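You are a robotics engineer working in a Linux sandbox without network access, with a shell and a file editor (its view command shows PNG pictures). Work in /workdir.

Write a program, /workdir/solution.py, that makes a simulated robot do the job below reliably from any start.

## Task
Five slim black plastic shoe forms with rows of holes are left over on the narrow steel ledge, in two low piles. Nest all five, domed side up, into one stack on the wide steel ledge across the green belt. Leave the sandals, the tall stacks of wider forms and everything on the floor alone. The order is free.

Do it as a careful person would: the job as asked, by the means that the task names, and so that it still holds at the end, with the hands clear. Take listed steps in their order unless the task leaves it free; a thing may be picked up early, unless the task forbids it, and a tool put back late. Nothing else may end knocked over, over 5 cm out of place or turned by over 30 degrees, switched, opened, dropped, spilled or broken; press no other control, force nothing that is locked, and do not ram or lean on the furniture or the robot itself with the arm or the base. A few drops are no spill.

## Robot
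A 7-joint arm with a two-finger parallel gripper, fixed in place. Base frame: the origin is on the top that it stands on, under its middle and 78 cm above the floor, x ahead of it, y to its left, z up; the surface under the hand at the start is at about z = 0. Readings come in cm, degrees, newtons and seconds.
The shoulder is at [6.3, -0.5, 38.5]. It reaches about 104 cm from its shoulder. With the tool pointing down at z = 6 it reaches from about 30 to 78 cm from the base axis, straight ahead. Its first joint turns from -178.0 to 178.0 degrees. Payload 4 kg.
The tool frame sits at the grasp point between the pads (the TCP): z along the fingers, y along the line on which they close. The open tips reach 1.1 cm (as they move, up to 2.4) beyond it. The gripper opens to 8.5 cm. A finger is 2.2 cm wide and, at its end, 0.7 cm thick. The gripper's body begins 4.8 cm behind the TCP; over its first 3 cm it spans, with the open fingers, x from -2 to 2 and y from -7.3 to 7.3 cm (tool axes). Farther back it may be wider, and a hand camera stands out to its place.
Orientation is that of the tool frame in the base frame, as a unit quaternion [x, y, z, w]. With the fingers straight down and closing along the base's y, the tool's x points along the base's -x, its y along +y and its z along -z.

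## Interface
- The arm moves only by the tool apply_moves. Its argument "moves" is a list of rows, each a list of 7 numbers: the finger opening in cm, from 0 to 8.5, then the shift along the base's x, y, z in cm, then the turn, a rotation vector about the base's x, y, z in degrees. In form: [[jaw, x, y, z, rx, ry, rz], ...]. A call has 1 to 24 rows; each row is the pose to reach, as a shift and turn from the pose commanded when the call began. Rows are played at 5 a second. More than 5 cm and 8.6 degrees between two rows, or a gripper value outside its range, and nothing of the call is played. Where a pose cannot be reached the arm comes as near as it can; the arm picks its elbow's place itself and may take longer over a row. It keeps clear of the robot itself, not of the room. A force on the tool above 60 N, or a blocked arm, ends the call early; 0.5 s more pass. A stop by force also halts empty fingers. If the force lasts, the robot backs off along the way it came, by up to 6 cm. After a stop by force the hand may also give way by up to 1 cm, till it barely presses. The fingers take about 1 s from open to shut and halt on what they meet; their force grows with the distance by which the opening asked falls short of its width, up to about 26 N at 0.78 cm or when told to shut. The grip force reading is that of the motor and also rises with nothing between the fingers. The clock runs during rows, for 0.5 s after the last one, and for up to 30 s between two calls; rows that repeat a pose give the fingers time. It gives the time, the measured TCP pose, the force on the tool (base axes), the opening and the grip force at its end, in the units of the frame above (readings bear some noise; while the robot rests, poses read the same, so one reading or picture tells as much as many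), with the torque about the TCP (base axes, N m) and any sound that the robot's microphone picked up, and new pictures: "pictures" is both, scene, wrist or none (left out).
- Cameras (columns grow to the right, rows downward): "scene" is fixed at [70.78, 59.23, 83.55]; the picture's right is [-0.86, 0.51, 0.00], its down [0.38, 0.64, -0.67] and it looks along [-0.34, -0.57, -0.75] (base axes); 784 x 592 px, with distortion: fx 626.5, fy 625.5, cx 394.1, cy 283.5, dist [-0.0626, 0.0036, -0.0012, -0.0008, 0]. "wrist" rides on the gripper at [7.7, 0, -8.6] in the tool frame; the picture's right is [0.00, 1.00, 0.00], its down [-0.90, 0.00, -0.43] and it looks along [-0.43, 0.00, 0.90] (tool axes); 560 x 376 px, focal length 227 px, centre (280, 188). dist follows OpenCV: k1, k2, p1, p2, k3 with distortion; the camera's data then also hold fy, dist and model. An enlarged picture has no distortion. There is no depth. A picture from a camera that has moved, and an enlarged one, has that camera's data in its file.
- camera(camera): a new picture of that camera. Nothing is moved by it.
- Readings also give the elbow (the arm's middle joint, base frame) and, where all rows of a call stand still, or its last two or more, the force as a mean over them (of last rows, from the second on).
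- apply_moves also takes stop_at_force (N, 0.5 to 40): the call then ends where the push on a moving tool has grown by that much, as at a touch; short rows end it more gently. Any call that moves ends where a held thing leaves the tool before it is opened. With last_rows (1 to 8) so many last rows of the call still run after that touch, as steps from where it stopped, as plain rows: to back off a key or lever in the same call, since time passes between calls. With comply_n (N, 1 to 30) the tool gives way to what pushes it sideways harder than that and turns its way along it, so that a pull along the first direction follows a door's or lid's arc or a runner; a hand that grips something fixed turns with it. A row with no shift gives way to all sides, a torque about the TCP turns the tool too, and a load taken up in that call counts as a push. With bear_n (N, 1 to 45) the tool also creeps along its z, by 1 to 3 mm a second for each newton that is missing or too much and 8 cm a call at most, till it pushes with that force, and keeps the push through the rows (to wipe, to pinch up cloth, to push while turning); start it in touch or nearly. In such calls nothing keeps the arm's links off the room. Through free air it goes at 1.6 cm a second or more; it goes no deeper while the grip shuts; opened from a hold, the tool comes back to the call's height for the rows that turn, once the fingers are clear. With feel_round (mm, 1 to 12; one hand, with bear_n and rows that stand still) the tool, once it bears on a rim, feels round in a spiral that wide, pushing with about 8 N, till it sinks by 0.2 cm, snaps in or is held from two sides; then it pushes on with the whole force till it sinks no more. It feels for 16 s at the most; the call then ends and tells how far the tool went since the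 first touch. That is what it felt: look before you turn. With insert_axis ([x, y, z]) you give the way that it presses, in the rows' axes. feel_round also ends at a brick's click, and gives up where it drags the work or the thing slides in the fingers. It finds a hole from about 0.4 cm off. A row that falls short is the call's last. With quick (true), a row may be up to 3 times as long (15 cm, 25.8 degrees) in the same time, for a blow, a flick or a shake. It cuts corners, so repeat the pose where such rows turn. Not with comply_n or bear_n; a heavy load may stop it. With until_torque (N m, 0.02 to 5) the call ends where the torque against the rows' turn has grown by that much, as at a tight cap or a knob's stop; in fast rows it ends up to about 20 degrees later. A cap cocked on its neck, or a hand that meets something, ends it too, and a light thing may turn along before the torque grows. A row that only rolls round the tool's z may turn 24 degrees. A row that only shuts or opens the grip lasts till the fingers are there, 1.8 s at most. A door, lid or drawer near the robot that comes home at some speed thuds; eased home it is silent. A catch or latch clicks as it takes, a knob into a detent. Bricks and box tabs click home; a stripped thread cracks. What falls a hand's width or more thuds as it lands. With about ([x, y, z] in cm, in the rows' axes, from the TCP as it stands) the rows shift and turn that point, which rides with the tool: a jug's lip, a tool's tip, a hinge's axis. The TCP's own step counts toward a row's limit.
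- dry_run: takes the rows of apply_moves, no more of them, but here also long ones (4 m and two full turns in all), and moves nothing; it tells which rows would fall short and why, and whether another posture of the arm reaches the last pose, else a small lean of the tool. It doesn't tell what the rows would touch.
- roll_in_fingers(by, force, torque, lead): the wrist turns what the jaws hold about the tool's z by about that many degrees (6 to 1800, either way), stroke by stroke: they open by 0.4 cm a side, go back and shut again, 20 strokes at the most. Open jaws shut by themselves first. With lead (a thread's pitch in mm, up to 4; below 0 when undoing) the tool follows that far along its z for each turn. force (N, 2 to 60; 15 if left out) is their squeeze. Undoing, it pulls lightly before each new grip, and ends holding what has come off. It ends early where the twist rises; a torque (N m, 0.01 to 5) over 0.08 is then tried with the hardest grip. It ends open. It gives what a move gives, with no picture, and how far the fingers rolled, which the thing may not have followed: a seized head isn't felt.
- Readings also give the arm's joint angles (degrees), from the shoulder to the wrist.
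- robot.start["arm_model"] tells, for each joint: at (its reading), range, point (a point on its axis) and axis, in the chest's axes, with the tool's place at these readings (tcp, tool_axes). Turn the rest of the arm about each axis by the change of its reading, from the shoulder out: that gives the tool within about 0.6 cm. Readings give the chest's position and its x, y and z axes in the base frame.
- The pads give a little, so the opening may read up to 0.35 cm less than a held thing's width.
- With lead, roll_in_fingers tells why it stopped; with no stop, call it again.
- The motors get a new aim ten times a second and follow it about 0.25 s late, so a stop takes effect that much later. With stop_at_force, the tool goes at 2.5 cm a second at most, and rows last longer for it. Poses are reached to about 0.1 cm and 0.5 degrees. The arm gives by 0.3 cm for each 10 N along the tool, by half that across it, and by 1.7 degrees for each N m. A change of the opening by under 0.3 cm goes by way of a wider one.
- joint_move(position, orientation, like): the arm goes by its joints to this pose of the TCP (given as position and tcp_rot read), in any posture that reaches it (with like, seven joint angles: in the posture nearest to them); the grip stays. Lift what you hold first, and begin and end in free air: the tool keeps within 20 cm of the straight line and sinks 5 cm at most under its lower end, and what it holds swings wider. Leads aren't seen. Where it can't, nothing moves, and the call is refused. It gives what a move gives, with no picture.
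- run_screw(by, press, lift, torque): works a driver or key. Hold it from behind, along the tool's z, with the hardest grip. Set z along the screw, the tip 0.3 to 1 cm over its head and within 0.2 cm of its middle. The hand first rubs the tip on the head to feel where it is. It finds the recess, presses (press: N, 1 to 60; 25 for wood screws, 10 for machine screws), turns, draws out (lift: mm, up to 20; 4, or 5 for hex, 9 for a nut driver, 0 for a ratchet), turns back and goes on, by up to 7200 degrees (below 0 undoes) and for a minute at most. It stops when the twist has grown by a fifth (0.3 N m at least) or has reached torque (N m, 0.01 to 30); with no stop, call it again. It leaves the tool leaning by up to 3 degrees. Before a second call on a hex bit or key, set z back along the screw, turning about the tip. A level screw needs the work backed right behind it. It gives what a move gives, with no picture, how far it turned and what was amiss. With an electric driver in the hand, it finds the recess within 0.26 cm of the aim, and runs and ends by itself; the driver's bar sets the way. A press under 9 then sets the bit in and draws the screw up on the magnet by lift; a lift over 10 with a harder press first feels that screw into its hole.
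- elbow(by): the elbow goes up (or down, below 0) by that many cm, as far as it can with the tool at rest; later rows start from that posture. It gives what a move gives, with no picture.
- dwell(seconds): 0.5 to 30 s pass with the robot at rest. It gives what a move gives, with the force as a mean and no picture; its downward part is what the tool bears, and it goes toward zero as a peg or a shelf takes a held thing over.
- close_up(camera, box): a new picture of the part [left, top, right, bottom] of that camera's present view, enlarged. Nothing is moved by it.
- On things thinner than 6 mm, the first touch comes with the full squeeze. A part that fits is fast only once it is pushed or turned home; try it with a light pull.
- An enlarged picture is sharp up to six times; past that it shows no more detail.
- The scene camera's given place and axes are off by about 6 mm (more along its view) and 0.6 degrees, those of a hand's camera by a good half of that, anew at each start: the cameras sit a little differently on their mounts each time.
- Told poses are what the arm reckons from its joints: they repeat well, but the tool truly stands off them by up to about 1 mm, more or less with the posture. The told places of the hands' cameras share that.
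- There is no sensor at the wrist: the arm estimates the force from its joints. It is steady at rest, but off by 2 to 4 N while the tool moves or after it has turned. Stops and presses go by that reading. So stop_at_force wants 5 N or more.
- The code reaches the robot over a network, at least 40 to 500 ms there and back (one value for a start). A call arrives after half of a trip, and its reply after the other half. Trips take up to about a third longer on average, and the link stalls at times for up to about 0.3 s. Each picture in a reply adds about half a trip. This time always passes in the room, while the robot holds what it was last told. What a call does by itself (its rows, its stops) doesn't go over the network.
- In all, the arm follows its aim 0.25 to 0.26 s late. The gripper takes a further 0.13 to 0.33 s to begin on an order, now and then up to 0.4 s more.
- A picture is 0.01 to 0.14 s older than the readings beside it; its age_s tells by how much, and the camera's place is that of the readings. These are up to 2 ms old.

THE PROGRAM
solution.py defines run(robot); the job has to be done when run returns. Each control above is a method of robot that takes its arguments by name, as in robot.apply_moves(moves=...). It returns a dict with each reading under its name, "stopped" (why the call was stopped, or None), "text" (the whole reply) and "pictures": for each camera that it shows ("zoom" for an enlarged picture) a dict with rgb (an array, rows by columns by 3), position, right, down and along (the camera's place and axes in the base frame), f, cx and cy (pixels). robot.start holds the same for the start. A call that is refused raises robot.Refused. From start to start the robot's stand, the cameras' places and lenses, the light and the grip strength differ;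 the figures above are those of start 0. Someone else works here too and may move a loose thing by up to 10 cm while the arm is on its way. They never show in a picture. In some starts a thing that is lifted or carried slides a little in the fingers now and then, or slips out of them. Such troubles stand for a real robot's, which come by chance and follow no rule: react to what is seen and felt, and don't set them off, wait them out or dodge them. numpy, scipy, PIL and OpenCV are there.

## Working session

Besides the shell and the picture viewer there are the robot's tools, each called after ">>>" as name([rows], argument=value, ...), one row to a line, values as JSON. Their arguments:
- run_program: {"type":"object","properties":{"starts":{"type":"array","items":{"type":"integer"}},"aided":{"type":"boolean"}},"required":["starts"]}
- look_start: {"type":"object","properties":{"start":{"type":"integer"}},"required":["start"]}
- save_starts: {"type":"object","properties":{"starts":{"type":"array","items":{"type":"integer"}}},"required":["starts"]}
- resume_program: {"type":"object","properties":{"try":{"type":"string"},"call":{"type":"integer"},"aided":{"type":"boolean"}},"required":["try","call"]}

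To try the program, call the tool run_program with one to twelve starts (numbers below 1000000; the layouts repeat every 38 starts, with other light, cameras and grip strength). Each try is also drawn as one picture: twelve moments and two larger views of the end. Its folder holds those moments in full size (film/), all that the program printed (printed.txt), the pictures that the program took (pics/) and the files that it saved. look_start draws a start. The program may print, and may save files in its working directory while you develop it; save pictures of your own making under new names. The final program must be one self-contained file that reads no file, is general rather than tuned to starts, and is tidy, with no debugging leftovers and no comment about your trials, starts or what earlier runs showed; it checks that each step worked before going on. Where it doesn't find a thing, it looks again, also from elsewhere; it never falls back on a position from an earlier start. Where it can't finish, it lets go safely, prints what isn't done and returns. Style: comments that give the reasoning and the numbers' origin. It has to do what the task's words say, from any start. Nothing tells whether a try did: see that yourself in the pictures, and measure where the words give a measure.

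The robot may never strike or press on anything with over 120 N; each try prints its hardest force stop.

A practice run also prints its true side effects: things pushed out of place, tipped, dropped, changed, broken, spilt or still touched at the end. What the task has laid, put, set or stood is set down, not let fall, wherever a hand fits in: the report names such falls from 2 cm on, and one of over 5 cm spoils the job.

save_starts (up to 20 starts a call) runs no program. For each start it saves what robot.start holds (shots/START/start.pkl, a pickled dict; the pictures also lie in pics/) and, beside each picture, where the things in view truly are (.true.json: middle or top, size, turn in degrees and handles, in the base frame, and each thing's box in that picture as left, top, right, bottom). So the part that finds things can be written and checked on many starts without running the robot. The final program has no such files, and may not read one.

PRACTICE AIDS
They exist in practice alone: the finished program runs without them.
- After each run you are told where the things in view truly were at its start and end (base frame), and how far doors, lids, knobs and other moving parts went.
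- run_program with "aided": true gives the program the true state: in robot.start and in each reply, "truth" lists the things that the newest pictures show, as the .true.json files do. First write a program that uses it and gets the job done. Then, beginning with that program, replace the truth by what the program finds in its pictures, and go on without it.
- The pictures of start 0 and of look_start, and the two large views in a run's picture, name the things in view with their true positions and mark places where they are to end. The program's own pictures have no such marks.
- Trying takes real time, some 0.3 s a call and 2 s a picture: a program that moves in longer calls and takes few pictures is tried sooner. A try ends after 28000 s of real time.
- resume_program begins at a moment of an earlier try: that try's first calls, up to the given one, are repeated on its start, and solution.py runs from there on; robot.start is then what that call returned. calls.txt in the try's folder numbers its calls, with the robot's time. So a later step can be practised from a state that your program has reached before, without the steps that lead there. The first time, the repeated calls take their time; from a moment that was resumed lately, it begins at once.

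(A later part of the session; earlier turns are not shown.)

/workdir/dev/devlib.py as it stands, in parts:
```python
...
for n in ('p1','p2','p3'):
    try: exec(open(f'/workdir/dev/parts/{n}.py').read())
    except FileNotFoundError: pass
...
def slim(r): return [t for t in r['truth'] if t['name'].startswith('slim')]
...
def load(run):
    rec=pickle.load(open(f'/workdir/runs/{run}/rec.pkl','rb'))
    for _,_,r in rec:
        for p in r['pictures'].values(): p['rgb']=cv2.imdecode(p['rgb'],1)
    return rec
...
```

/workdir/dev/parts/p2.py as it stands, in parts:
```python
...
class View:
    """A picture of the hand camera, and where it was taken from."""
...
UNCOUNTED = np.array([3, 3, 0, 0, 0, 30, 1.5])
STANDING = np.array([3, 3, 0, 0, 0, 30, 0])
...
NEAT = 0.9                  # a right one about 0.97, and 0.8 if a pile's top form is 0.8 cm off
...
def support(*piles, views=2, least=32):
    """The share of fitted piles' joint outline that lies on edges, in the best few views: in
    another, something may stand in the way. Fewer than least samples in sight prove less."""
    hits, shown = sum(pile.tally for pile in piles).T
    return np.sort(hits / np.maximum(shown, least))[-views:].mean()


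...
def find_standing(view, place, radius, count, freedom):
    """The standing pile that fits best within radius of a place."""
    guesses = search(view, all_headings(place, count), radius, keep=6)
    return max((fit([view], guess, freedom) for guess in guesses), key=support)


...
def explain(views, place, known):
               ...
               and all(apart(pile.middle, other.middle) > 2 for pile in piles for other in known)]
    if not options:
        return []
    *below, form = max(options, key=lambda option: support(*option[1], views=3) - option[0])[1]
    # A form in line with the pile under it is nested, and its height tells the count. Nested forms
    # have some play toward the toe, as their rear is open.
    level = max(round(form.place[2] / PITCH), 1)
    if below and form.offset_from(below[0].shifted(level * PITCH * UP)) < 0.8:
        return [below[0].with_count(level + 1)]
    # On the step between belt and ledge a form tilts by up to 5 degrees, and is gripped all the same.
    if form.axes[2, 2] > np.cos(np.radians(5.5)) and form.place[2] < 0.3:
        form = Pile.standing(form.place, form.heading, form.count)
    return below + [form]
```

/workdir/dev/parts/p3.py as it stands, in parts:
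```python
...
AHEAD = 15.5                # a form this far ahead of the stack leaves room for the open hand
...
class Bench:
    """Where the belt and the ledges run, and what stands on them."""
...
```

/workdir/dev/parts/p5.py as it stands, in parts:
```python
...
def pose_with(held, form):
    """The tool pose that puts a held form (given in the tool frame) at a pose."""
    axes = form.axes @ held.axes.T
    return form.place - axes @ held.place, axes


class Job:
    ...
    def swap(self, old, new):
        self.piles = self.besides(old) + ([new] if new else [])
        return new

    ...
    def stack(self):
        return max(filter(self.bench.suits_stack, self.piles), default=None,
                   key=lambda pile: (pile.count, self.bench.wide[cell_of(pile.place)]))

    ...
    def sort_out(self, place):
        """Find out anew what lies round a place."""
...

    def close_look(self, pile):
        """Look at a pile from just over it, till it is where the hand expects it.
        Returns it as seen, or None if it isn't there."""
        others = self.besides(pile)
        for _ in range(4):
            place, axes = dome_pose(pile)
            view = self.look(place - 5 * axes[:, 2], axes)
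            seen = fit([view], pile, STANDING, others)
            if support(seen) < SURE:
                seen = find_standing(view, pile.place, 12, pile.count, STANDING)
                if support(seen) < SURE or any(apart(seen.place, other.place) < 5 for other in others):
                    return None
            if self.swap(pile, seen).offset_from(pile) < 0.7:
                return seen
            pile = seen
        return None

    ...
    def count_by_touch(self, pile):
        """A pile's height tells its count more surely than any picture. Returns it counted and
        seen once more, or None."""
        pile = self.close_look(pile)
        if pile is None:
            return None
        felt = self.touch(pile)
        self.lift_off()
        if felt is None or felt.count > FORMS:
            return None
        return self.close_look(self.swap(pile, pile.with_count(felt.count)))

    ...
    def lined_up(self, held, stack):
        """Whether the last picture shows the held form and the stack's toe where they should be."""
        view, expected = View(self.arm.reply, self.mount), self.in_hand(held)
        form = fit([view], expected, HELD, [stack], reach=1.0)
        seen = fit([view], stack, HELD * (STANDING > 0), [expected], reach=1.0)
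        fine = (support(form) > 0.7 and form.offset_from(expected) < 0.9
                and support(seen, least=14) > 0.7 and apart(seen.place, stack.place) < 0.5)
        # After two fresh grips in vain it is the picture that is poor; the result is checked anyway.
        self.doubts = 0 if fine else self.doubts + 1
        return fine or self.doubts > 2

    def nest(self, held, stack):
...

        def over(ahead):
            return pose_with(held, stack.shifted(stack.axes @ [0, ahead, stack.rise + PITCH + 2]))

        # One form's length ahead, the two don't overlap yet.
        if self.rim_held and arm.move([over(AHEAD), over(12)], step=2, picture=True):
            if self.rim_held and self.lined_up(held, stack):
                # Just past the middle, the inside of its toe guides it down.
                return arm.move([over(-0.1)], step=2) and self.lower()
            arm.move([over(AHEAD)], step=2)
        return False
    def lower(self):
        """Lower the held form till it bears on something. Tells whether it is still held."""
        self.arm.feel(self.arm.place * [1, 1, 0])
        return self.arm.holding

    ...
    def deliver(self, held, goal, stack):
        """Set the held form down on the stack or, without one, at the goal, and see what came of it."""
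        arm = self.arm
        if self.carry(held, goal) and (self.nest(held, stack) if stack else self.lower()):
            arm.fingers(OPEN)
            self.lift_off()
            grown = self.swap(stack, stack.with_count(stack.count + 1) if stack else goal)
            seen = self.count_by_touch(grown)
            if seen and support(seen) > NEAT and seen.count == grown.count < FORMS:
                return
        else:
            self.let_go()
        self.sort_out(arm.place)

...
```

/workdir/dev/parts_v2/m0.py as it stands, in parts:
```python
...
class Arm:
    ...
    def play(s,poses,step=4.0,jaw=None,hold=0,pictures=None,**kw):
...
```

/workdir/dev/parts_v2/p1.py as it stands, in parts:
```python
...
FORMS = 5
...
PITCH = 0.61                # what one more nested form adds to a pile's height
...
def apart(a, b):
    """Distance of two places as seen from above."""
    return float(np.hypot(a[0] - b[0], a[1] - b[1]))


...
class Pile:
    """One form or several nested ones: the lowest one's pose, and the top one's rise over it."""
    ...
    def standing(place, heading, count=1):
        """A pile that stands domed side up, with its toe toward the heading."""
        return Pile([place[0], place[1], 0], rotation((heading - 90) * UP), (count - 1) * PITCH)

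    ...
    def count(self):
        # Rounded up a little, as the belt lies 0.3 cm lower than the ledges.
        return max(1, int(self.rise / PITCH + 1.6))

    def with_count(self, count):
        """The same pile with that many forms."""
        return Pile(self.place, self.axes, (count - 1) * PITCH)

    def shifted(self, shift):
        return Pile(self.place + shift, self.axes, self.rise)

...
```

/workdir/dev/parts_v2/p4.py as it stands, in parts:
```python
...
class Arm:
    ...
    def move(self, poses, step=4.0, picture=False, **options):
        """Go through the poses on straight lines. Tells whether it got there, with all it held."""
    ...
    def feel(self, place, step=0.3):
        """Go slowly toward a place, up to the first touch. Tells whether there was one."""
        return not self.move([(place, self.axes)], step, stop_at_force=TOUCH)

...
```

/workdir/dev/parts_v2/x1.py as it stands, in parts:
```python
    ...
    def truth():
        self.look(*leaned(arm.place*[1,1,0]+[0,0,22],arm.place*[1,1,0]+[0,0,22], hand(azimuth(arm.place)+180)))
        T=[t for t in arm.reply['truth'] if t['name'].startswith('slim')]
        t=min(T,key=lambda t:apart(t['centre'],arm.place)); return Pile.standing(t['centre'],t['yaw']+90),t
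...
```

>>> run_program(starts=[1,2,19,20,21,22,23,24], aided=true)

```text
start 1: the program ran to its end; ended at 646 s after 233 calls; force stops 0; side effects: none; picture: runs/017_start1/film.png
truly, at the start (base frame, cm): slim shoe form middle [42.6, 40.6, 3.6], turned -147.0 degrees; wide steel ledge top [111.4, 30.1, 0.0], turned -135.0 degrees; slim shoe form middle [42.6, 40.6, 2.9], turned -147.0 degrees; slim shoe form middle [42.6, 40.5, 2.3], turned -147.0 degrees; slim shoe form middle [56.6, 57.4, 3.0], turned -88.0 degrees; slim shoe form middle [56.6, 57.4, 2.3], turned -88.0 degrees
truly, at the end (base frame, cm): slim shoe form middle [67.1, -10.1, 2.3], turned 78.0 degrees; wide steel ledge top [111.4, 30.1, 0.0], turned -135.0 degrees; slim shoe form middle [66.7, -10.0, 2.9], turned 78.0 degrees; slim shoe form middle [66.6, -10.0, 3.5], turned 78.0 degrees; slim shoe form middle [66.6, -10.0, 4.0], turned 78.0 degrees; slim shoe form middle [66.4, -10.0, 4.6], turned 78.0 degrees; sandal strap middle [52.1, 16.5, 5.7], turned to -0.0 degrees (shut 0.0, open 125.0); sandal strap middle [61.9, 24.8, 5.7], turned to -0.0 degrees (shut 0.0, open 125.0); sandal middle [51.3, 18.4, 3.5], turned -152.0 degrees; sandal middle [60.4, 26.0, 3.5], turned -137.0 degrees; sandal strap middle [32.3, -5.2, 5.7], turned to -0.0 degrees (shut 0.0, open 125.0); sandal middle [30.6, -4.2, 3.5], turned -131.0 degrees; sandal strap middle [74.7, 40.3, 5.7], turned to -0.0 degrees (shut 0.0, open 125.0)
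truly, parts that move: sandal strap turns from 0 (shut) to 125 (open) degrees: -0 at the start, -0 to -0 on the way, -0 at the end; emergency stop slides from 0 (shut) to 8 (open) mm: 0 at the start, 0 to 0 on the way, 0 at the end; direction switch turns from 0 (shut) to 90 (open) degrees: 0 at the start, 0 to 0 on the way, 0 at the end; speed dial turns from 0 (shut) to 100 (open) degrees: 50 at the start, 50 to 50 on the way, 50 at the end; stop button slides from 0 (shut) to 5 (open) mm: -0 at the start, -0 to -0 on the way, -0 at the end; main switch turns from 0 (shut) to 90 (open) degrees: 90 at the start, 90 to 90 on the way, 90 at the end; sandal strap turns from 0 (shut) to 125 (open) degrees: -0 at the start, -0 to -0 on the way, -0 at the end; sandal strap turns from 0 (shut) to 125 (open) degrees: -0 at the start, -0 to -0 on the way, -0 at the end
Done: five forms are nested on the wide ledge.
calls 233 {'sort_out': 7, 'pick': 8, 'let_go': 3} lost 0

start 2: the program ran to its end; ended at 727 s after 299 calls; force stops 0; side effects: none; picture: runs/017_start2/film.png
truly, at the start (base frame, cm): slim shoe form middle [77.6, 1.8, 3.6], turned 33.0 degrees; wide steel ledge top [8.8, 12.4, 0.0], turned 45.0 degrees; slim shoe form middle [77.6, 1.9, 2.9], turned 33.0 degrees; slim shoe form middle [77.6, 1.9, 2.3], turned 33.0 degrees; slim shoe form middle [63.6, -14.9, 3.0], turned 92.0 degrees; slim shoe form middle [63.6, -14.9, 2.3], turned 92.0 degrees; wide shoe form middle [50.6, -25.2, 14.0], turned 46.0 degrees; wide shoe form middle [50.7, -25.3, 13.4], turned 46.0 degrees; wide shoe form middle [50.7, -25.4, 12.8], turned 46.0 degrees; wide shoe form middle [50.8, -25.4, 12.2], turned 46.0 degrees; wide shoe form middle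 [50.8, -25.5, 11.6], turned 46.0 degrees; wide shoe form middle [50.9, -25.5, 11.0], turned 46.0 degrees; wide shoe form middle [51.0, -25.6, 10.5], turned 46.0 degrees; wide shoe form middle [51.0, -25.7, 9.9], turned 46.0 degrees; wide shoe form middle [51.1, -25.7, 9.3], turned 46.0 degrees; wide shoe form middle [51.2, -25.8, 8.7], turned 46.0 degrees
truly, at the end (base frame, cm): slim shoe form middle [44.3, 47.6, 2.3], turned 140.0 degrees; wide steel ledge top [8.8, 12.4, 0.0], turned 45.0 degrees; slim shoe form middle [44.1, 47.3, 2.9], turned 140.0 degrees; slim shoe form middle [44.1, 47.2, 3.5], turned 140.0 degrees; slim shoe form middle [44.0, 47.2, 4.1], turned 140.0 degrees; slim shoe form middle [44.1, 47.3, 4.7], turned 140.0 degrees
truly, parts that move: sandal strap turns from 0 (shut) to 125 (open) degrees: -0 at the start, -0 to -0 on the way, -0 at the end; sandal strap turns from 0 (shut) to 125 (open) degrees: -0 at the start, -0 to -0 on the way, -0 at the end; sandal strap turns from 0 (shut) to 125 (open) degrees: -0 at the start, -0 to -0 on the way, -0 at the end; sandal strap turns from 0 (shut) to 125 (open) degrees: -0 at the start, -0 to -0 on the way, -0 at the end; sandal strap turns from 0 (shut) to 125 (open) degrees: -0 at the start, -0 to -0 on the way, -0 at the end; sandal strap turns from 0 (shut) to 125 (open) degrees: -0 at the start, -0 to -0 on the way, -0 at the end; sandal strap turns from 0 (shut) to 125 (open) degrees: -0 at the start, -0 to -0 on the way, -0 at the end
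Done: five forms are nested on the wide ledge.
calls 299 {'sort_out': 10, 'pick': 10, 'let_go': 5, 'slide': 2} lost 5

start 19: the program ran to its end; ended at 544 s after 206 calls; force stops 0; side effects: none; picture: runs/017_start19/film.png
truly, at the start (base frame, cm): slim shoe form middle [42.6, 40.6, 3.6], turned -147.0 degrees; slim shoe form middle [42.6, 40.6, 2.9], turned -147.0 degrees; slim shoe form middle [42.6, 40.5, 2.3], turned -147.0 degrees; slim shoe form middle [56.6, 57.4, 3.0], turned -88.0 degrees; slim shoe form middle [56.6, 57.4, 2.3], turned -88.0 degrees
truly, at the end (base frame, cm): slim shoe form middle [65.3, -15.8, 2.3], turned 75.0 degrees; slim shoe form middle [64.9, -15.7, 2.9], turned 75.0 degrees; slim shoe form middle [64.8, -15.7, 3.4], turned 75.0 degrees; slim shoe form middle [64.7, -15.7, 4.0], turned 75.0 degrees; slim shoe form middle [64.8, -15.7, 4.7], turned 75.0 degrees; sandal strap middle [52.1, 16.5, 5.7], turned to -0.0 degrees (shut 0.0, open 125.0); sandal strap middle [61.9, 24.8, 5.7], turned to -0.0 degrees (shut 0.0, open 125.0); sandal middle [51.3, 18.4, 3.5], turned -152.0 degrees; sandal middle [60.4, 26.0, 3.5], turned -137.0 degrees; sandal strap middle [32.3, -5.2, 5.7], turned to -0.0 degrees (shut 0.0, open 125.0); sandal middle [30.6, -4.2, 3.5], turned -131.0 degrees
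truly, parts that move: sandal strap turns from 0 (shut) to 125 (open) degrees: -0 at the start, -0 to -0 on the way, -0 at the end; sandal strap turns from 0 (shut) to 125 (open) degrees: -0 at the start, -0 to -0 on the way, -0 at the end; emergency stop slides from 0 (shut) to 8 (open) mm: 0 at the start, 0 to 0 on the way, 0 at the end; direction switch turns from 0 (shut) to 90 (open) degrees: 0 at the start, 0 to 0 on the way, 0 at the end; speed dial turns from 0 (shut) to 100 (open) degrees: 50 at the start, 50 to 50 on the way, 50 at the end; stop button slides from 0 (shut) to 5 (open) mm: -0 at the start, -0 to -0 on the way, -0 at the end; main switch turns from 0 (shut) to 90 (open) degrees: 90 at the start, 90 to 90 on the way, 90 at the end; sandal strap turns from 0 (shut) to 125 (open) degrees: -0 at the start, -0 to -0 on the way, -0 at the end
Done: five forms are nested on the wide ledge.
calls 206 {'sort_out': 5, 'pick': 7, 'let_go': 2} lost 0

start 20: the program ran to its end; ended at 825 s after 324 calls; force stops 0; side effects: none; picture: runs/017_start20/film.png
truly, at the start (base frame, cm): slim shoe form middle [77.6, 1.8, 3.6], turned 33.0 degrees; wide steel ledge top [8.8, 12.4, 0.0], turned 45.0 degrees; slim shoe form middle [77.6, 1.9, 2.9], turned 33.0 degrees; slim shoe form middle [77.6, 1.9, 2.3], turned 33.0 degrees; slim shoe form middle [63.6, -14.9, 3.0], turned 92.0 degrees; slim shoe form middle [63.6, -14.9, 2.3], turned 92.0 degrees; wide shoe form middle [44.3, -32.9, 13.4], turned 45.0 degrees; wide shoe form middle [44.4, -33.0, 12.8], turned 45.0 degrees; wide shoe form middle [44.4, -33.0, 12.2], turned 45.0 degrees; wide shoe form middle [44.5, -33.1, 11.6], turned 45.0 degrees; wide shoe form middle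 [44.5, -33.1, 11.1], turned 45.0 degrees; wide shoe form middle [44.6, -33.2, 10.5], turned 45.0 degrees; wide shoe form middle [44.7, -33.3, 9.9], turned 45.0 degrees; wide shoe form middle [44.7, -33.3, 9.3], turned 45.0 degrees; wide shoe form middle [50.6, -25.2, 14.0], turned 46.0 degrees; wide shoe form middle [44.8, -33.4, 8.7], turned 45.0 degrees
truly, at the end (base frame, cm): slim shoe form middle [45.0, 47.1, 2.3], turned 138.0 degrees; wide steel ledge top [8.8, 12.4, 0.0], turned 45.0 degrees; slim shoe form middle [44.7, 46.8, 2.9], turned 138.0 degrees; slim shoe form middle [44.7, 46.7, 3.5], turned 138.0 degrees; slim shoe form middle [44.7, 46.7, 4.1], turned 138.0 degrees; slim shoe form middle [44.7, 46.8, 4.7], turned 138.0 degrees
truly, parts that move: sandal strap turns from 0 (shut) to 125 (open) degrees: -0 at the start, -0 to -0 on the way, -0 at the end; sandal strap turns from 0 (shut) to 125 (open) degrees: -0 at the start, -0 to -0 on the way, -0 at the end; sandal strap turns from 0 (shut) to 125 (open) degrees: -0 at the start, -0 to -0 on the way, -0 at the end; sandal strap turns from 0 (shut) to 125 (open) degrees: -0 at the start, -0 to -0 on the way, -0 at the end; sandal strap turns from 0 (shut) to 125 (open) degrees: -0 at the start, -0 to -0 on the way, -0 at the end; sandal strap turns from 0 (shut) to 125 (open) degrees: -0 at the start, -0 to -0 on the way, -0 at the end; sandal strap turns from 0 (shut) to 125 (open) degrees: -0 at the start, -0 to -0 on the way, -0 at the end; direction switch turns from 0 (shut) to 90 (open) degrees: 0 at the start, 0 to 0 on the way, 0 at the end
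Done: five forms are nested on the wide ledge.
calls 324 {'sort_out': 12, 'pick': 13, 'let_go': 7} lost 5

start 21: the program ran to its end; ended at 423 s after 168 calls; force stops 0; side effects: none; picture: runs/017_start21/film.png
truly, at the start (base frame, cm): slim shoe form middle [74.1, -1.7, 3.6], turned 33.0 degrees; slim shoe form middle [74.1, -1.7, 2.9], turned 33.0 degrees; slim shoe form middle [74.0, -1.7, 2.3], turned 33.0 degrees; slim shoe form middle [60.1, -18.5, 3.0], turned 92.0 degrees; slim shoe form middle [60.0, -18.5, 2.3], turned 92.0 degrees; sandal strap middle [42.0, -1.4, 5.7], turned to -0.0 degrees (shut 0.0, open 125.0); sandal strap middle [54.7, 14.1, 5.7], turned to -0.0 degrees (shut 0.0, open 125.0); sandal middle [43.5, -2.6, 3.5], turned 43.0 degrees; sandal middle [56.3, 12.9, 3.5], turned 43.0 degrees; sandal strap middle [35.3, -9.6, 5.7], turned to -0.0 degrees (shut 0.0, open 125.0); sandal strap middle [64.6, 22.4, 5.7], turned to -0.0 degrees (shut 0.0, open 125.0); wide shoe form middle [47.1, -28.8, 14.0], turned 46.0 degrees; wide shoe form middle [47.1, -28.8, 13.4], turned 46.0 degrees; wide shoe form middle [47.2, -28.9, 12.8], turned 46.0 degrees; wide shoe form middle [47.2, -28.9, 12.2], turned 46.0 degrees; wide shoe form middle [47.3, -29.0, 11.6], turned 46.0 degrees
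truly, at the end (base frame, cm): slim shoe form middle [43.3, 46.6, 2.3], turned 140.0 degrees; slim shoe form middle [43.1, 46.4, 2.9], turned 140.0 degrees; slim shoe form middle [43.1, 46.3, 3.5], turned 140.0 degrees; slim shoe form middle [43.1, 46.4, 4.1], turned 140.0 degrees; slim shoe form middle [43.2, 46.4, 4.7], turned 140.0 degrees
truly, parts that move: sandal strap turns from 0 (shut) to 125 (open) degrees: -0 at the start, -0 to -0 on the way, -0 at the end; sandal strap turns from 0 (shut) to 125 (open) degrees: -0 at the start, -0 to -0 on the way, -0 at the end; sandal strap turns from 0 (shut) to 125 (open) degrees: -0 at the start, -0 to -0 on the way, -0 at the end; sandal strap turns from 0 (shut) to 125 (open) degrees: -0 at the start, -0 to -0 on the way, -0 at the end; sandal strap turns from 0 (shut) to 125 (open) degrees: -0 at the start, -0 to -0 on the way, -0 at the end; sandal strap turns from 0 (shut) to 125 (open) degrees: -0 at the start, -0 to -0 on the way, -0 at the end; sandal strap turns from 0 (shut) to 125 (open) degrees: -0 at the start, -0 to -0 on the way, -0 at the end
Done: five forms are nested on the wide ledge.
calls 168 {'sort_out': 4, 'pick': 5} lost 0

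start 22: the program ran to its end; ended at 505 s after 207 calls; force stops 0; side effects: none; picture: runs/017_start22/film.png
truly, at the start (base frame, cm): slim shoe form middle [42.6, 40.6, 3.6], turned -147.0 degrees; wide steel ledge top [111.4, 30.1, 0.0], turned -135.0 degrees; slim shoe form middle [42.6, 40.6, 2.9], turned -147.0 degrees; slim shoe form middle [42.6, 40.5, 2.3], turned -147.0 degrees; slim shoe form middle [56.6, 57.4, 3.0], turned -88.0 degrees; slim shoe form middle [56.6, 57.4, 2.3], turned -88.0 degrees
truly, at the end (base frame, cm): slim shoe form middle [61.8, -24.1, 2.3], turned 67.0 degrees; wide steel ledge top [111.4, 30.1, 0.0], turned -135.0 degrees; slim shoe form middle [61.6, -24.0, 2.9], turned 67.0 degrees; slim shoe form middle [61.6, -24.0, 3.5], turned 67.0 degrees; slim shoe form middle [61.4, -23.9, 4.1], turned 67.0 degrees; slim shoe form middle [61.5, -24.0, 4.7], turned 67.0 degrees; sandal strap middle [32.3, -5.2, 5.7], turned to -0.0 degrees (shut 0.0, open 125.0); emergency stop middle [44.8, -44.9, 10.0], slid to 0.0 (shut 0.0, open 0.8); sandal middle [30.6, -4.2, 3.5], turned -131.0 degrees; direction switch middle [37.8, -41.8, 8.5], turned to 0.0 degrees (shut 0.0, open 90.0); sandal strap middle [61.9, 24.8, 5.7], turned to -0.0 degrees (shut 0.0, open 125.0); sandal middle [60.4, 26.0, 3.5], turned -137.0 degrees
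truly, parts that move: sandal strap turns from 0 (shut) to 125 (open) degrees: -0 at the start, -0 to -0 on the way, -0 at the end; emergency stop slides from 0 (shut) to 8 (open) mm: 0 at the start, 0 to 0 on the way, 0 at the end; direction switch turns from 0 (shut) to 90 (open) degrees: 0 at the start, 0 to 0 on the way, 0 at the end; speed dial turns from 0 (shut) to 100 (open) degrees: 50 at the start, 50 to 50 on the way, 50 at the end; stop button slides from 0 (shut) to 5 (open) mm: -0 at the start, -0 to -0 on the way, -0 at the end; main switch turns from 0 (shut) to 90 (open) degrees: 90 at the start, 90 to 90 on the way, 90 at the end; sandal strap turns from 0 (shut) to 125 (open) degrees: -0 at the start, -0 to -0 on the way, -0 at the end; sandal strap turns from 0 (shut) to 125 (open) degrees: -0 at the start, -0 to -0 on the way, -0 at the end
Done: five forms are nested on the wide ledge.
calls 207 {'sort_out': 5, 'pick': 7, 'let_go': 2} lost 0

start 23: the program ran to its end; ended at 978 s after 381 calls; force stops 0; side effects: none; picture: runs/017_start23/film.png
truly, at the start (base frame, cm): slim shoe form middle [77.6, 1.8, 3.6], turned 33.0 degrees; wide steel ledge top [8.8, 12.4, 0.0], turned 45.0 degrees; slim shoe form middle [77.6, 1.9, 2.9], turned 33.0 degrees; slim shoe form middle [77.6, 1.9, 2.3], turned 33.0 degrees; slim shoe form middle [63.6, -14.9, 3.0], turned 92.0 degrees; slim shoe form middle [63.6, -14.9, 2.3], turned 92.0 degrees; sandal strap middle [58.3, 17.7, 5.7], turned to -0.0 degrees (shut 0.0, open 125.0); sandal strap middle [68.2, 25.9, 5.7], turned to -0.0 degrees (shut 0.0, open 125.0); sandal middle [59.8, 16.4, 3.5], turned 43.0 degrees
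truly, at the end (base frame, cm): slim shoe form middle [43.8, 46.3, 2.3], turned 139.0 degrees; wide steel ledge top [8.8, 12.4, 0.0], turned 45.0 degrees; slim shoe form middle [43.7, 46.2, 2.9], turned 139.0 degrees; slim shoe form middle [43.6, 46.1, 3.5], turned 139.0 degrees; slim shoe form middle [43.6, 46.1, 4.1], turned 139.0 degrees; slim shoe form middle [43.6, 46.0, 4.7], turned 139.0 degrees
truly, parts that move: sandal strap turns from 0 (shut) to 125 (open) degrees: -0 at the start, -0 to -0 on the way, -0 at the end; sandal strap turns from 0 (shut) to 125 (open) degrees: -0 at the start, -0 to -0 on the way, -0 at the end; sandal strap turns from 0 (shut) to 125 (open) degrees: -0 at the start, -0 to -0 on the way, -0 at the end; sandal strap turns from 0 (shut) to 125 (open) degrees: -0 at the start, -0 to -0 on the way, -0 at the end; sandal strap turns from 0 (shut) to 125 (open) degrees: -0 at the start, -0 to -0 on the way, -0 at the end; sandal strap turns from 0 (shut) to 125 (open) degrees: -0 at the start, -0 to -0 on the way, -0 at the end; sandal strap turns from 0 (shut) to 125 (open) degrees: -0 at the start, -0 to -0 on the way, -0 at the end; direction switch turns from 0 (shut) to 90 (open) degrees: 0 at the start, 0 to 0 on the way, 0 at the end
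Done: five forms are nested on the wide ledge.
calls 381 {'sort_out': 15, 'pick': 12, 'let_go': 6, 'slide': 4} lost 4

start 24: the program ran to its end; ended at 659 s after 193 calls; force stops 0; side effects: none; picture: runs/017_start24/film.png
truly, at the start (base frame, cm): slim shoe form middle [74.1, -1.7, 3.6], turned 33.0 degrees; slim shoe form middle [74.1, -1.7, 2.9], turned 33.0 degrees; slim shoe form middle [74.0, -1.7, 2.3], turned 33.0 degrees; slim shoe form middle [60.1, -18.5, 3.0], turned 92.0 degrees; slim shoe form middle [60.0, -18.5, 2.3], turned 92.0 degrees; wide shoe form middle [47.1, -28.8, 14.0], turned 46.0 degrees; wide shoe form middle [47.1, -28.8, 13.4], turned 46.0 degrees; wide shoe form middle [40.8, -36.4, 13.4], turned 45.0 degrees; wide shoe form middle [47.2, -28.9, 12.8], turned 46.0 degrees; wide shoe form middle [40.8, -36.5, 12.8], turned 45.0 degrees; wide shoe form middle [47.2, -28.9, 12.2], turned 46.0 degrees; wide shoe form middle [40.9, -36.5, 12.2], turned 45.0 degrees; wide shoe form middle [47.3, -29.0, 11.6], turned 46.0 degrees; wide shoe form middle [41.0, -36.6, 11.6], turned 45.0 degrees; wide shoe form middle [47.4, -29.1, 11.0], turned 46.0 degrees; wide shoe form middle [41.0, -36.6, 11.1], turned 45.0 degrees
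truly, at the end (base frame, cm): slim shoe form middle [43.7, 47.0, 2.3], turned 141.0 degrees; slim shoe form middle [43.5, 46.7, 2.9], turned 141.0 degrees; slim shoe form middle [43.5, 46.7, 3.5], turned 141.0 degrees; slim shoe form middle [43.5, 46.7, 4.1], turned 141.0 degrees; slim shoe form middle [43.5, 46.7, 4.7], turned 141.0 degrees; emergency stop middle [71.9, 83.8, 10.0], slid to 0.0 (shut 0.0, open 0.8); direction switch middle [78.9, 80.6, 8.5], turned to 0.0 degrees (shut 0.0, open 90.0)
truly, parts that move: sandal strap turns from 0 (shut) to 125 (open) degrees: -0 at the start, -0 to -0 on the way, -0 at the end; sandal strap turns from 0 (shut) to 125 (open) degrees: -0 at the start, -0 to -0 on the way, -0 at the end; sandal strap turns from 0 (shut) to 125 (open) degrees: -0 at the start, -0 to -0 on the way, -0 at the end; sandal strap turns from 0 (shut) to 125 (open) degrees: -0 at the start, -0 to -0 on the way, -0 at the end; sandal strap turns from 0 (shut) to 125 (open) degrees: -0 at the start, -0 to -0 on the way, -0 at the end; sandal strap turns from 0 (shut) to 125 (open) degrees: -0 at the start, -0 to -0 on the way, -0 at the end; sandal strap turns from 0 (shut) to 125 (open) degrees: -0 at the start, -0 to -0 on the way, -0 at the end; direction switch turns from 0 (shut) to 90 (open) degrees: 0 at the start, 0 to 0 on the way, 0 at the end
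Not done: 2 of 5 forms are nested on the wide ledge, and 3 can't be found
calls 193 {'sort_out': 9, 'pick': 5, 'account_for_all': 1, 'let_go': 1} lost 0
```

```bash
cd /workdir; python3 dev/t7.py 017 | cut -c1-170; grep -E '^< (sort_out|touch|count_by|nest|account|lined)' runs/017_start24/log.txt | tail -28 | cut -c1-240
```

```text
0171 54 T w7.36 aim (0.18 -0.26 0.69) t3 st 0.0 -> -0.3 (0.03 -0.20 0.60 t0) f -1.0
0171 83 T w7.32 aim (0.02 -0.40 0.59) t0 st -0.1 0.0 -> -0.5 -0.3 (-0.06 -0.31 0.60 t0) f -0.2
0171 136 T w7.36 aim (0.10 -0.17 0.53) t3 st -0.2 0.1 0.0 -> -0.6 -0.2 -0.2 (0.10 0.02 0.50 t0) f 2.3
0171 218 T w7.40 aim (0.13 -0.48 0.69) t4 st -0.5 -0.2 -0.2 0.0 -> -1.1 -0.7 -0.7 -0.7 (-0.00 -0.51 0.60 t0) f 1.4
01719 54 T w7.40 aim (-0.13 -0.01 0.60) t2 st 0.0 -> -0.1 (-0.03 0.10 0.60 t0) f -0.6
01719 83 T w7.33 aim (-0.09 -0.14 0.50) t0 st -0.2 0.0 -> -0.6 -0.2 (-0.07 -0.12 0.60 t0) f 0.0
01719 136 T w7.33 aim (-0.23 -0.37 0.61) t0 st -0.5 -0.1 0.0 -> -0.9 -0.5 -0.4 (-0.21 -0.37 0.60 t0) f 1.3
01719 191 T w7.33 aim (-0.15 -0.42 0.55) t0 st -0.5 0.0 0.0 0.0 -> -0.9 -0.4 -0.3 -0.3 (-0.12 -0.34 0.60 t0) f 0.0
0172 54 T w7.43 aim (-0.04 0.17 0.66) t3 st 0.0 -> -0.1 (0.01 0.14 0.60 t0) f 2.2
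0172 165 T w7.33 aim (-0.06 -0.26 0.61) t0 st -0.4 0.0 -> -0.7 -0.3 (-0.11 -0.34 0.60 t0) f 0.4
0172 254 T w7.33 aim (-0.11 -0.32 0.61) t0 st -0.4 0.0 0.0 -> -0.7 -0.3 -0.3 (-0.11 -0.34 0.60 t0) f 0.6
0172 284 T w7.33 aim (-0.07 -0.50 0.62) t0 st -0.5 -0.1 -0.1 0.0 -> -0.9 -0.6 -0.4 -0.4 (-0.06 -0.56 0.60 t0) f -0.1
01720 125 T w7.33 aim (0.20 -0.05 0.62) t0 st 0.0 -> -0.0 (0.14 -0.00 0.60 t0) f 1.2
01720 155 T w7.23 aim (0.07 -0.28 0.68) t0 st 0.0 0.0 -> -0.2 -0.1 (0.06 -0.21 0.60 t0) f 0.5
01720 237 T w7.33 aim (0.14 -0.17 0.65) t0 st -0.1 0.1 0.0 -> -0.4 -0.1 -0.1 (0.20 -0.22 0.60 t0) f 2.6
01720 309 T w7.30 aim (0.05 -0.36 0.61) t0 st -0.3 0.1 0.1 0.0 -> -0.6 -0.3 -0.2 -0.2 (0.13 -0.29 0.60 t0) f 2.9
01721 53 T w7.45 aim (-0.14 -0.15 0.73) t2 st 0.0 -> -0.1 (-0.01 -0.14 0.60 t0) f 3.2
01721 83 T w7.28 aim (-0.04 -0.10 0.68) t0 st -0.1 0.0 -> -0.1 0.0 (-0.01 -0.14 0.60 t0) f -1.0
01721 111 T w7.39 aim (-0.06 -0.22 0.63) t1 st -0.2 0.0 0.0 -> -0.4 -0.2 -0.2 (0.06 -0.08 0.60 t0) f 2.8
01721 153 T w7.31 aim (0.05 -0.35 0.58) t0 st -0.3 -0.1 -0.1 0.0 -> -0.4 -0.2 -0.1 -0.3 (-0.02 -0.28 0.60 t0) f 4.8
01722 55 T w7.40 aim (-0.17 -0.32 0.74) t3 st 0.0 -> -0.2 (-0.05 -0.13 0.60 t0) f 0.9
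01722 84 T w7.27 aim (-0.05 -0.32 0.63) t0 st -0.1 0.0 -> -0.4 -0.3 (-0.11 -0.26 0.60 t0) f 0.4
01722 137 T w7.33 aim (-0.10 -0.25 0.58) t0 st -0.2 0.0 0.0 -> -0.4 -0.2 -0.1 (-0.11 -0.26 0.60 t0) f 2.4
01722 192 T w7.33 aim (-0.00 -0.10 0.54) t0 st -0.1 0.0 0.1 0.0 -> -0.3 -0.0 -0.0 0.1 (-0.09 -0.04 0.60 t0) f 1.6
01723 156 T w7.28 aim (0.06 -0.02 0.71) t0 st 0.0 -> -0.1 (0.06 -0.08 0.60 t0) f 1.5
01723 225 T w7.32 aim (0.04 -0.08 0.64) t0 st 0.0 0.0 -> -0.1 -0.1 (0.06 -0.08 0.60 t0) f 0.8
01723 273 T w7.20 aim (-0.42 0.14 0.74) t6 st -0.1 0.0 0.0 -> -0.1 -0.1 0.0 (-0.10 0.43 0.50 t0) f 2.0
01723 326 T w7.28 aim (-0.07 -0.60 0.96) t4 st -0.5 -0.4 -0.3 0.0 -> -0.6 -0.4 -0.3 -0.1 (0.02 0.28 0.60 t1) f 3.3
01723 366 T w7.32 aim (-0.05 -0.49 0.63) t0 st -0.5 -0.4 -0.2 0.0 -> -0.8 -0.6 -0.5 -0.5 (-0.03 -0.42 0.60 t0) f 1.8
01724 54 T w7.45 aim (0.08 -0.16 0.67) t1 st 0.0 -> -0.1 (0.08 0.06 0.60 t0) f 0.7
01724 84 T w7.33 aim (0.14 -0.19 0.64) t0 st -0.2 0.0 -> -0.4 -0.2 (0.13 -0.16 0.60 t0) f 1.3
01724 112 T w7.45 aim (0.03 -0.42 0.61) t0 st -0.3 0.0 0.0 -> -0.6 -0.3 -0.3 (0.03 -0.36 0.60 t0) f 0.5
01724 142 T w7.28 aim (0.04 -0.32 0.56) t0 st -0.2 0.1 0.1 0.0 -> -0.6 -0.2 -0.2 -0.4 (0.03 -0.36 0.60 t0) f 0.4
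< count_by_touch P(43.1,46.1,0.0 h-129 t0 n2.00 s0.95) | [P(60.0,-18.5,0.0 h-178 t0 n2.00 s1.00) P(74.0,-1.7,0.0 h123 t0 n1.00 s0.00) P(43.1,46.1,0.0 h-129 t0 n2.00 s0.95)]
< touch P(74.0,-1.7,0.0 h123 t0 n1.14 s0.00) | [P(60.0,-18.5,0.0 h-178 t0 n2.00 s1.00) P(43.1,46.1,0.0 h-129 t0 n2.00 s0.95) P(74.0,-1.7,0.0 h123 t0 n1.00 s0.97)]
< count_by_touch P(73.9,-1.8,0.0 h123 t0 n1.00 s0.97) | [P(60.0,-18.5,0.0 h-178 t0 n2.00 s1.00) P(43.1,46.1,0.0 h-129 t0 n2.00 s0.95) P(73.9,-1.8,0.0 h123 t0 n1.00 s0.97)]
< lined_up True | [P(60.0,-18.5,0.0 h-178 t0 n2.00 s1.00) P(43.1,46.1,0.0 h-129 t0 n2.00 s0.95)]
< nest True | [P(60.0,-18.5,0.0 h-178 t0 n2.00 s1.00) P(43.1,46.1,0.0 h-129 t0 n2.00 s0.95)]
< touch P(43.2,46.3,0.0 h-129 t0 n3.04 s0.00) | [P(60.0,-18.5,0.0 h-178 t0 n2.00 s1.00) P(43.2,46.3,0.0 h-129 t0 n3.00 s0.96)]
< count_by_touch P(43.2,46.3,0.0 h-129 t0 n3.00 s0.96) | [P(60.0,-18.5,0.0 h-178 t0 n2.00 s1.00) P(43.2,46.3,0.0 h-129 t0 n3.00 s0.96)]
< touch P(60.0,-18.5,0.0 h-178 t0 n2.11 s0.00) | [P(43.2,46.3,0.0 h-129 t0 n3.00 s0.96) P(60.0,-18.5,0.0 h-178 t0 n2.00 s1.00)]
< count_by_touch P(60.1,-18.5,0.0 h-178 t0 n2.00 s1.00) | [P(43.2,46.3,0.0 h-129 t0 n3.00 s0.96) P(60.1,-18.5,0.0 h-178 t0 n2.00 s1.00)]
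< lined_up True | [P(43.2,46.3,0.0 h-129 t0 n3.00 s0.96) P(60.1,-18.5,0.0 h-178 t0 n1.00 s0.00)]
< nest True | [P(43.2,46.3,0.0 h-129 t0 n3.00 s0.96) P(60.1,-18.5,0.0 h-178 t0 n1.00 s0.00)]
< touch P(43.4,46.6,0.0 h-129 t0 n3.94 s0.00) | [P(60.1,-18.5,0.0 h-178 t0 n1.00 s0.00) P(43.4,46.6,0.0 h-129 t0 n4.00 s0.96)]
< count_by_touch P(43.5,46.6,0.0 h-129 t0 n4.00 s0.95) | [P(60.1,-18.5,0.0 h-178 t0 n1.00 s0.00) P(43.5,46.6,0.0 h-129 t0 n4.00 s0.95)]
< touch P(60.1,-18.5,0.0 h-178 t0 n1.13 s0.00) | [P(43.5,46.6,0.0 h-129 t0 n4.00 s0.95) P(60.1,-18.5,0.0 h-178 t0 n1.00 s0.99)]
< count_by_touch P(60.1,-18.5,0.0 h-178 t0 n1.00 s0.99) | [P(43.5,46.6,0.0 h-129 t0 n4.00 s0.95) P(60.1,-18.5,0.0 h-178 t0 n1.00 s0.99)]
< lined_up True | [P(43.5,46.6,0.0 h-129 t0 n4.00 s0.95)]
< nest True | [P(43.5,46.6,0.0 h-129 t0 n4.00 s0.95)]
< touch P(43.7,46.9,0.0 h-129 t0 n4.99 s0.00) | [P(43.7,46.9,0.0 h-129 t0 n5.00 s0.96)]
< count_by_touch P(43.7,46.9,0.0 h-129 t0 n5.00 s0.94) | [P(43.7,46.9,0.0 h-129 t0 n5.00 s0.94)]
< sort_out None | [P(43.5,46.7,0.0 h-129 t0 n2.00 s0.00)]
< count_by_touch None | [P(43.5,46.7,0.0 h-129 t0 n2.00 s0.00)]
< sort_out None | [P(43.5,46.7,0.0 h-129 t0 n2.00 s0.00)]
< sort_out None | [P(43.5,46.7,0.0 h-129 t0 n2.00 s0.00)]
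< sort_out None | [P(43.5,46.7,0.0 h-129 t0 n2.00 s0.00)]
< sort_out None | [P(43.5,46.7,0.0 h-129 t0 n2.00 s0.00)]
< sort_out None | [P(43.5,46.7,0.0 h-129 t0 n2.00 s0.00)]
< sort_out None | [P(43.5,46.7,0.0 h-129 t0 n2.00 s0.00)]
< account_for_all None | [P(43.5,46.7,0.0 h-129 t0 n2.00 s0.00)]
```

```bash
cd /workdir; for s in 1 19 22; do echo == $s; grep -E -B1 '^< nest False' runs/017_start$s/log.txt | cut -c1-120; done; python3 dev/t5.py 017_start1 017_start22 2>&1 | cut -c1-150
```

```text
== 1
      #113 apply2 t322.2 p[52.49, -7.91, 5.11] w7.44 f[-2.8, -1.7, 1.2] J7 9 el[41.0, -3.0, 61.0]  
< nest False | [P(66.0,-10.0,0.0 h171 t0 n3.00 s0.97) P(56.7,57.5,0.0 h2 t0 n1.00 s0.00)]
--
      #171 apply2 t477.7 p[53.02, -7.57, 6.26] w7.12 f[-1.1, -3.5, 1.4] J7 4 el[41.0, -4.0, 62.0]  
< nest False | [P(66.5,-10.0,0.0 h170 t0 n4.00 s0.00)]
--
      #195 apply2 t545.0 p[53.03, -7.58, 5.99] w7.40 f[-1.0, 0.9, 0.0] J7 5 el[39.0, -4.0, 65.0]  
< nest False | [P(66.4,-10.0,0.0 h170 t0 n4.00 s0.00)]
== 19
      #113 apply2 t314.3 p[51.25, -11.73, 5.12] w7.40 f[1.5, -0.6, -1.7] J7 9 el[41.0, -6.0, 61.0]  
< nest False | [P(64.4,-15.3,0.0 h165 t0 n3.00 s0.93) P(56.6,57.4,0.0 h2 t0 n1.00 s0.00)]
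--
      #168 apply2 t450.3 p[51.47, -12.03, 6.36] w7.07 f[3.5, -4.0, -3.0] J7 4 el[40.0, -8.0, 62.0]  
< nest False | [P(64.7,-15.6,0.0 h165 t0 n4.00 s0.91)]
== 22
      #114 apply2 t299.6 p[48.91, -18.38, 5.21] w7.36 f[-1.4, -1.0, 2.6] J7 6 el[39.0, -12.0, 62.0]  
< nest False | [P(61.5,-23.8,0.0 h157 t0 n3.00 s0.99) P(56.5,57.4,0.0 h2 t0 n1.00 s0.00)]
--
      #169 apply2 t422.8 p[48.98, -18.65, 6.18] w7.07 f[0.9, -0.1, 2.7] J7 -0 el[38.0, -14.0, 62.0]  
< nest False | [P(61.7,-24.0,0.0 h157 t0 n4.00 s0.99)]
017_start1 54 w7.36 [[30, 34]] form sup 0.88 off 0.59 | stack sup 1.00 off 0.17 shown 15 []
017_start1 83 w7.32 [[60, 63]] form sup 0.95 off 0.44 | stack sup 1.00 off 0.21 shown 17 []
017_start1 112 w7.44 [[34, 36]] form sup 0.94 off 0.41 | stack sup 0.21 off 0.22 shown 3 ['< nest False']
017_start1 136 w7.36 [[37, 39]] form sup 0.95 off 0.53 | stack sup 1.00 off 0.19 shown 17 []
017_start1 170 w7.12 [[47, 52]] form sup 0.90 off 0.52 | stack sup 0.50 off 0.49 shown 5 ['< nest False']
017_start1 194 w7.40 [[34, 37]] form sup 0.92 off 0.72 | stack sup 1.00 off 0.51 shown 17 ['< nest False']
017_start1 218 w7.40 [[35, 38]] form sup 0.92 off 0.58 | stack sup 0.89 off 0.47 shown 17 []
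017_start19 54 w7.40 [[41, 42]] form sup 0.98 off 0.19 | stack sup 1.00 off 0.02 shown 19 []
017_start19 83 w7.33 [[39, 42]] form sup 0.93 off 0.15 | stack sup 1.00 off 0.18 shown 20 []
017_start19 112 w7.40 [[43, 47]] form sup 0.91 off 0.13 | stack sup 0.43 off 0.17 shown 5 ['< nest False']
017_start19 136 w7.33 [[57, 62]] form sup 0.92 off 0.27 | stack sup 1.00 off 0.24 shown 20 []
017_start19 167 w7.07 [[51, 54]] form sup 0.94 off 0.37 | stack sup 0.57 off 0.22 shown 7 ['< nest False']
017_start19 191 w7.33 [[59, 63]] form sup 0.94 off 0.20 | stack sup 1.00 off 0.25 shown 18 []
017_start22 55 w7.40 [[32, 33]] form sup 0.97 off 0.47 | stack sup 1.00 off 0.08 shown 18 []
017_start22 84 w7.27 [[58, 61]] form sup 0.95 off 0.29 | stack sup 1.00 off 0.13 shown 19 []
017_start22 113 w7.36 [[41, 44]] form sup 0.93 off 0.17 | stack sup 0.50 off 0.15 shown 6 ['< nest False']
017_start22 137 w7.33 [[56, 60]] form sup 0.93 off 0.29 | stack sup 1.00 off 0.11 shown 18 []
017_start22 168 w7.07 [[41, 47]] form sup 0.87 off 0.29 | stack sup 0.50 off 0.21 shown 6 ['< nest False']
017_start22 192 w7.33 [[57, 60]] form sup 0.95 off 0.27 | stack sup 1.00 off 0.08 shown 21 []
```

```bash
cd /workdir; python3 - <<'EOF'
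def sub(path,old,new):
    s=open(path).read(); assert s.count(old)==1,(path,old,s.count(old)); open(path,'w').write(s.replace(old,new))
P='dev/parts/'
sub(P+'p2.py','return [below[0].with_count(level + 1)]','return [below[0].with_count(max(level + 1, below[0].count))]')
sub(P+'p5.py','''    def close_look(self, pile):
        """Look at a pile from just over it, till it is where the hand expects it.
        Returns it as seen, or None if it isn't there."""''','''    def close_look(self, pile, freedom):
        """Look at a pile from just over it, till it is where the hand expects it.
        Returns it as seen, or None if it isn't there."""''')
sub(P+'p5.py','''seen = find_standing(view, pile.place, 12, pile.count, STANDING)''','''seen = find_standing(view, pile.place, 12, pile.count, freedom)''')
sub(P+'p5.py','''        pile = self.close_look(pile)
        if pile is None:''','''        pile = self.close_look(pile, UNCOUNTED)
        if pile is None:''')
sub(P+'p5.py','''self.close_look(self.swap(pile, pile.with_count(felt.count)))''','''self.close_look(self.swap(pile, pile.with_count(felt.count)), STANDING)''')
sub(P+'p5.py','''apart(seen.place, stack.place) < 0.5)''','''apart(seen.place, stack.place) < 0.8)''')
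sub(P+'p5.py','''        def over(ahead):
            return pose_with(held, stack.shifted(stack.axes @ [0, ahead, stack.rise + PITCH + 2]))

        # One form's length ahead, the two don't overlap yet.
        if self.rim_held and arm.move([over(AHEAD), over(12)], step=2, picture=True):
            if self.rim_held and self.lined_up(held, stack):
                # Just past the middle, the inside of its toe guides it down.
                return arm.move([over(-0.1)], step=2) and self.lower()
''','''        def over(ahead, height=2):
            return pose_with(held, stack.shifted(stack.axes @ [0, ahead, stack.rise + PITCH + height]))

        # 10 cm ahead the two rims don't overlap yet, and the camera sees both.
        if self.rim_held and arm.move([over(AHEAD), over(10)], step=2, picture=True):
            if self.rim_held and self.lined_up(held, stack):
                # Just past the middle, the inside of its toe guides it down and closes up the play.
                if arm.move([over(-0.3)], step=2):
                    arm.feel(over(-0.3, 0)[0])
                return arm.holding
''')
sub(P+'p5.py','''            if seen and support(seen) > NEAT and seen.count == grown.count < FORMS:''','''            if seen and support(seen) > NEAT and seen.count == grown.count:''')
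EOF
dev/build.sh
cat > dev/t10.py <<'EOF'
"""Offline: run sort_out's vision on every recorded three-view look and compare with the truth."""
import sys,re,glob,os; sys.path.insert(0,'dev')
from devlib import *
for n in ('p4','p5'): exec(open(f'/workdir/dev/parts/{n}.py').read())
def P(s):
    x,y,z,h,t,n=map(float,re.match(r'([-\d.]+),([-\d.]+),([-\d.]+) h([-\d]+) t([-\d]+) n([-\d.]+)',s).groups()); p=Pile.standing((x,y),h,n); return p
def d(p): return 'P(%.1f,%.1f,%.1f h%.0f t%.0f n%d)'%(*p.place,p.heading,np.degrees(np.arccos(np.clip(p.axes[2,2],-1,1))),p.count)
for dd in sorted(sum([glob.glob(f'runs/{a}*') for a in sys.argv[1:]],[])):
    run=dd[5:]; log=open(dd+'/log.txt').read().split('\n'); rec=load(run)
    mount=np.array([float(x) for x in re.findall(r'mount \[(.*)\]','\n'.join(log))[-1].split()])
    job=Job.__new__(Job); job.mount=mount
    job.bench=Bench([View(r,mount) for _,_,r in rec if r.get('pictures')][:5]); seen=set(); bad=0; k=0
    for i,l in enumerate(log):
        if not l.startswith('> sort_out'): continue
        j=next((k for k in range(i,len(log)) if log[k].startswith('< sort_out')),None)
        if j is None: continue
        ns=[int(re.match(r'\s+#(\d+)',x).group(1)) for x in log[i:j] if re.match(r'\s+#(\d+)',x) and 'PIC' in x]
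        place=np.array(eval(l[11:])[0]); views=[View(rec[n-1][2],mount) for n in ns]
        T=max((slim(rec[n-1][2]) for n in ns),key=len); T=[t for t in T if apart(t['centre'],place)<17]
        key=str([t['centre'] for t in T])
        if key in seen or not T: continue
        seen.add(key); k+=1
        prev=next(x for x in log[i::-1] if x.startswith('< ') or x.startswith('> survey'))
        job.piles=[P(s) for s in prev.split('|')[-1].split('P(')[1:]]
        job.piles=[p for p in job.piles if apart(p.place,place)<14]
        far=FORMS-len(T); Job.missing=property(lambda s:FORMS-far-sum(p.count for p in s.piles))
        job.look_round=lambda place:views
        job.sort_out(place); got=[p for p in job.piles if min(apart(p.middle,t['centre']) for t in T)<4 or apart(p.place,place)<15]
        if sum(p.count for p in got)!=len(T) or not all(p.stands for p in got):
            print(run,ns[0],'OK ' if sum(p.count for p in got)==len(T) else 'BAD',' '.join(map(d,got)),'|',' '.join('(%.1f,%.1f,%.1f y%.0f t%.0f)'%(*t['centre'],t['yaw'],t['tilt']) for t in T),flush=True)
    print(run,k,'looks',flush=True)
EOF
(OMP_NUM_THREADS=1 python3 dev/t10.py 017_start1 017_start20 017_start21 017_start22 017_start24 > /tmp/a.txt 2>&1 &  OMP_NUM_THREADS=1 python3 dev/t10.py 017_start23 016_start2 016_start1 > /tmp/b.txt 2>&1; wait); cut -c1-260 /tmp/a.txt /tmp/b.txt
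```

```text
1192 /workdir/solution.py
017_start1 7 looks
017_start19 5 looks
017_start20 56 OK  P(78.9,2.6,0.0 h130 t0 n1) P(78.3,3.2,0.5 h131 t3 n1) | (78.4,3.2,2.9 y41 t2) (78.9,2.5,2.3 y41 t0)
017_start20 11 looks
017_start21 4 looks
017_start22 5 looks
017_start24 3 looks
016_start1 4 looks
016_start17 8 looks
016_start2 110 OK  P(46.3,48.0,0.0 h-130 t0 n1) P(43.3,44.4,0.3 h-130 t4 n1) | (46.2,48.1,2.3 y140 t0) (43.1,44.3,2.7 y140 t4)
016_start2 565 OK  P(30.7,25.1,0.0 h-122 t0 n1) P(29.5,23.3,0.6 h-123 t6 n1) | (30.7,25.1,2.3 y148 t0) (29.3,23.2,2.9 y147 t6)
016_start2 871 OK  P(55.8,40.8,0.0 h-141 t0 n1) P(43.9,47.4,0.0 h-129 t0 n2) P(43.7,47.2,0.9 h-127 t4 n1) | (43.8,47.6,2.3 y143 t0) (43.6,47.3,2.9 y143 t0) (43.6,47.3,3.5 y143 t0) (55.8,40.9,2.3 y130 t4)
016_start2 1010 OK  P(23.9,-30.3,3.1 h176 t168 n1) | (24.2,-30.3,1.0 y-93 t167)
016_start2 1028 OK  P(23.8,-30.6,3.1 h169 t168 n1) | (24.1,-30.8,1.0 y-101 t167)
016_start2 1046 OK  P(22.8,-30.5,3.1 h170 t167 n1) | (23.1,-30.5,1.0 y-100 t167)
016_start2 1064 OK  P(21.9,-30.4,3.1 h173 t167 n1) | (22.2,-30.4,1.0 y-97 t167)
016_start2 31 looks
017_start23 333 BAD P(43.4,46.2,0.0 h-132 t0 n2) P(42.9,45.6,2.2 h-132 t2 n1) | (43.5,46.1,2.3 y139 t0) (43.4,46.0,2.9 y139 t0) (43.3,45.9,3.5 y139 t0) (43.2,45.8,4.1 y139 t0) (42.9,45.5,4.6 y139 t1)
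017_start23 15 looks
```

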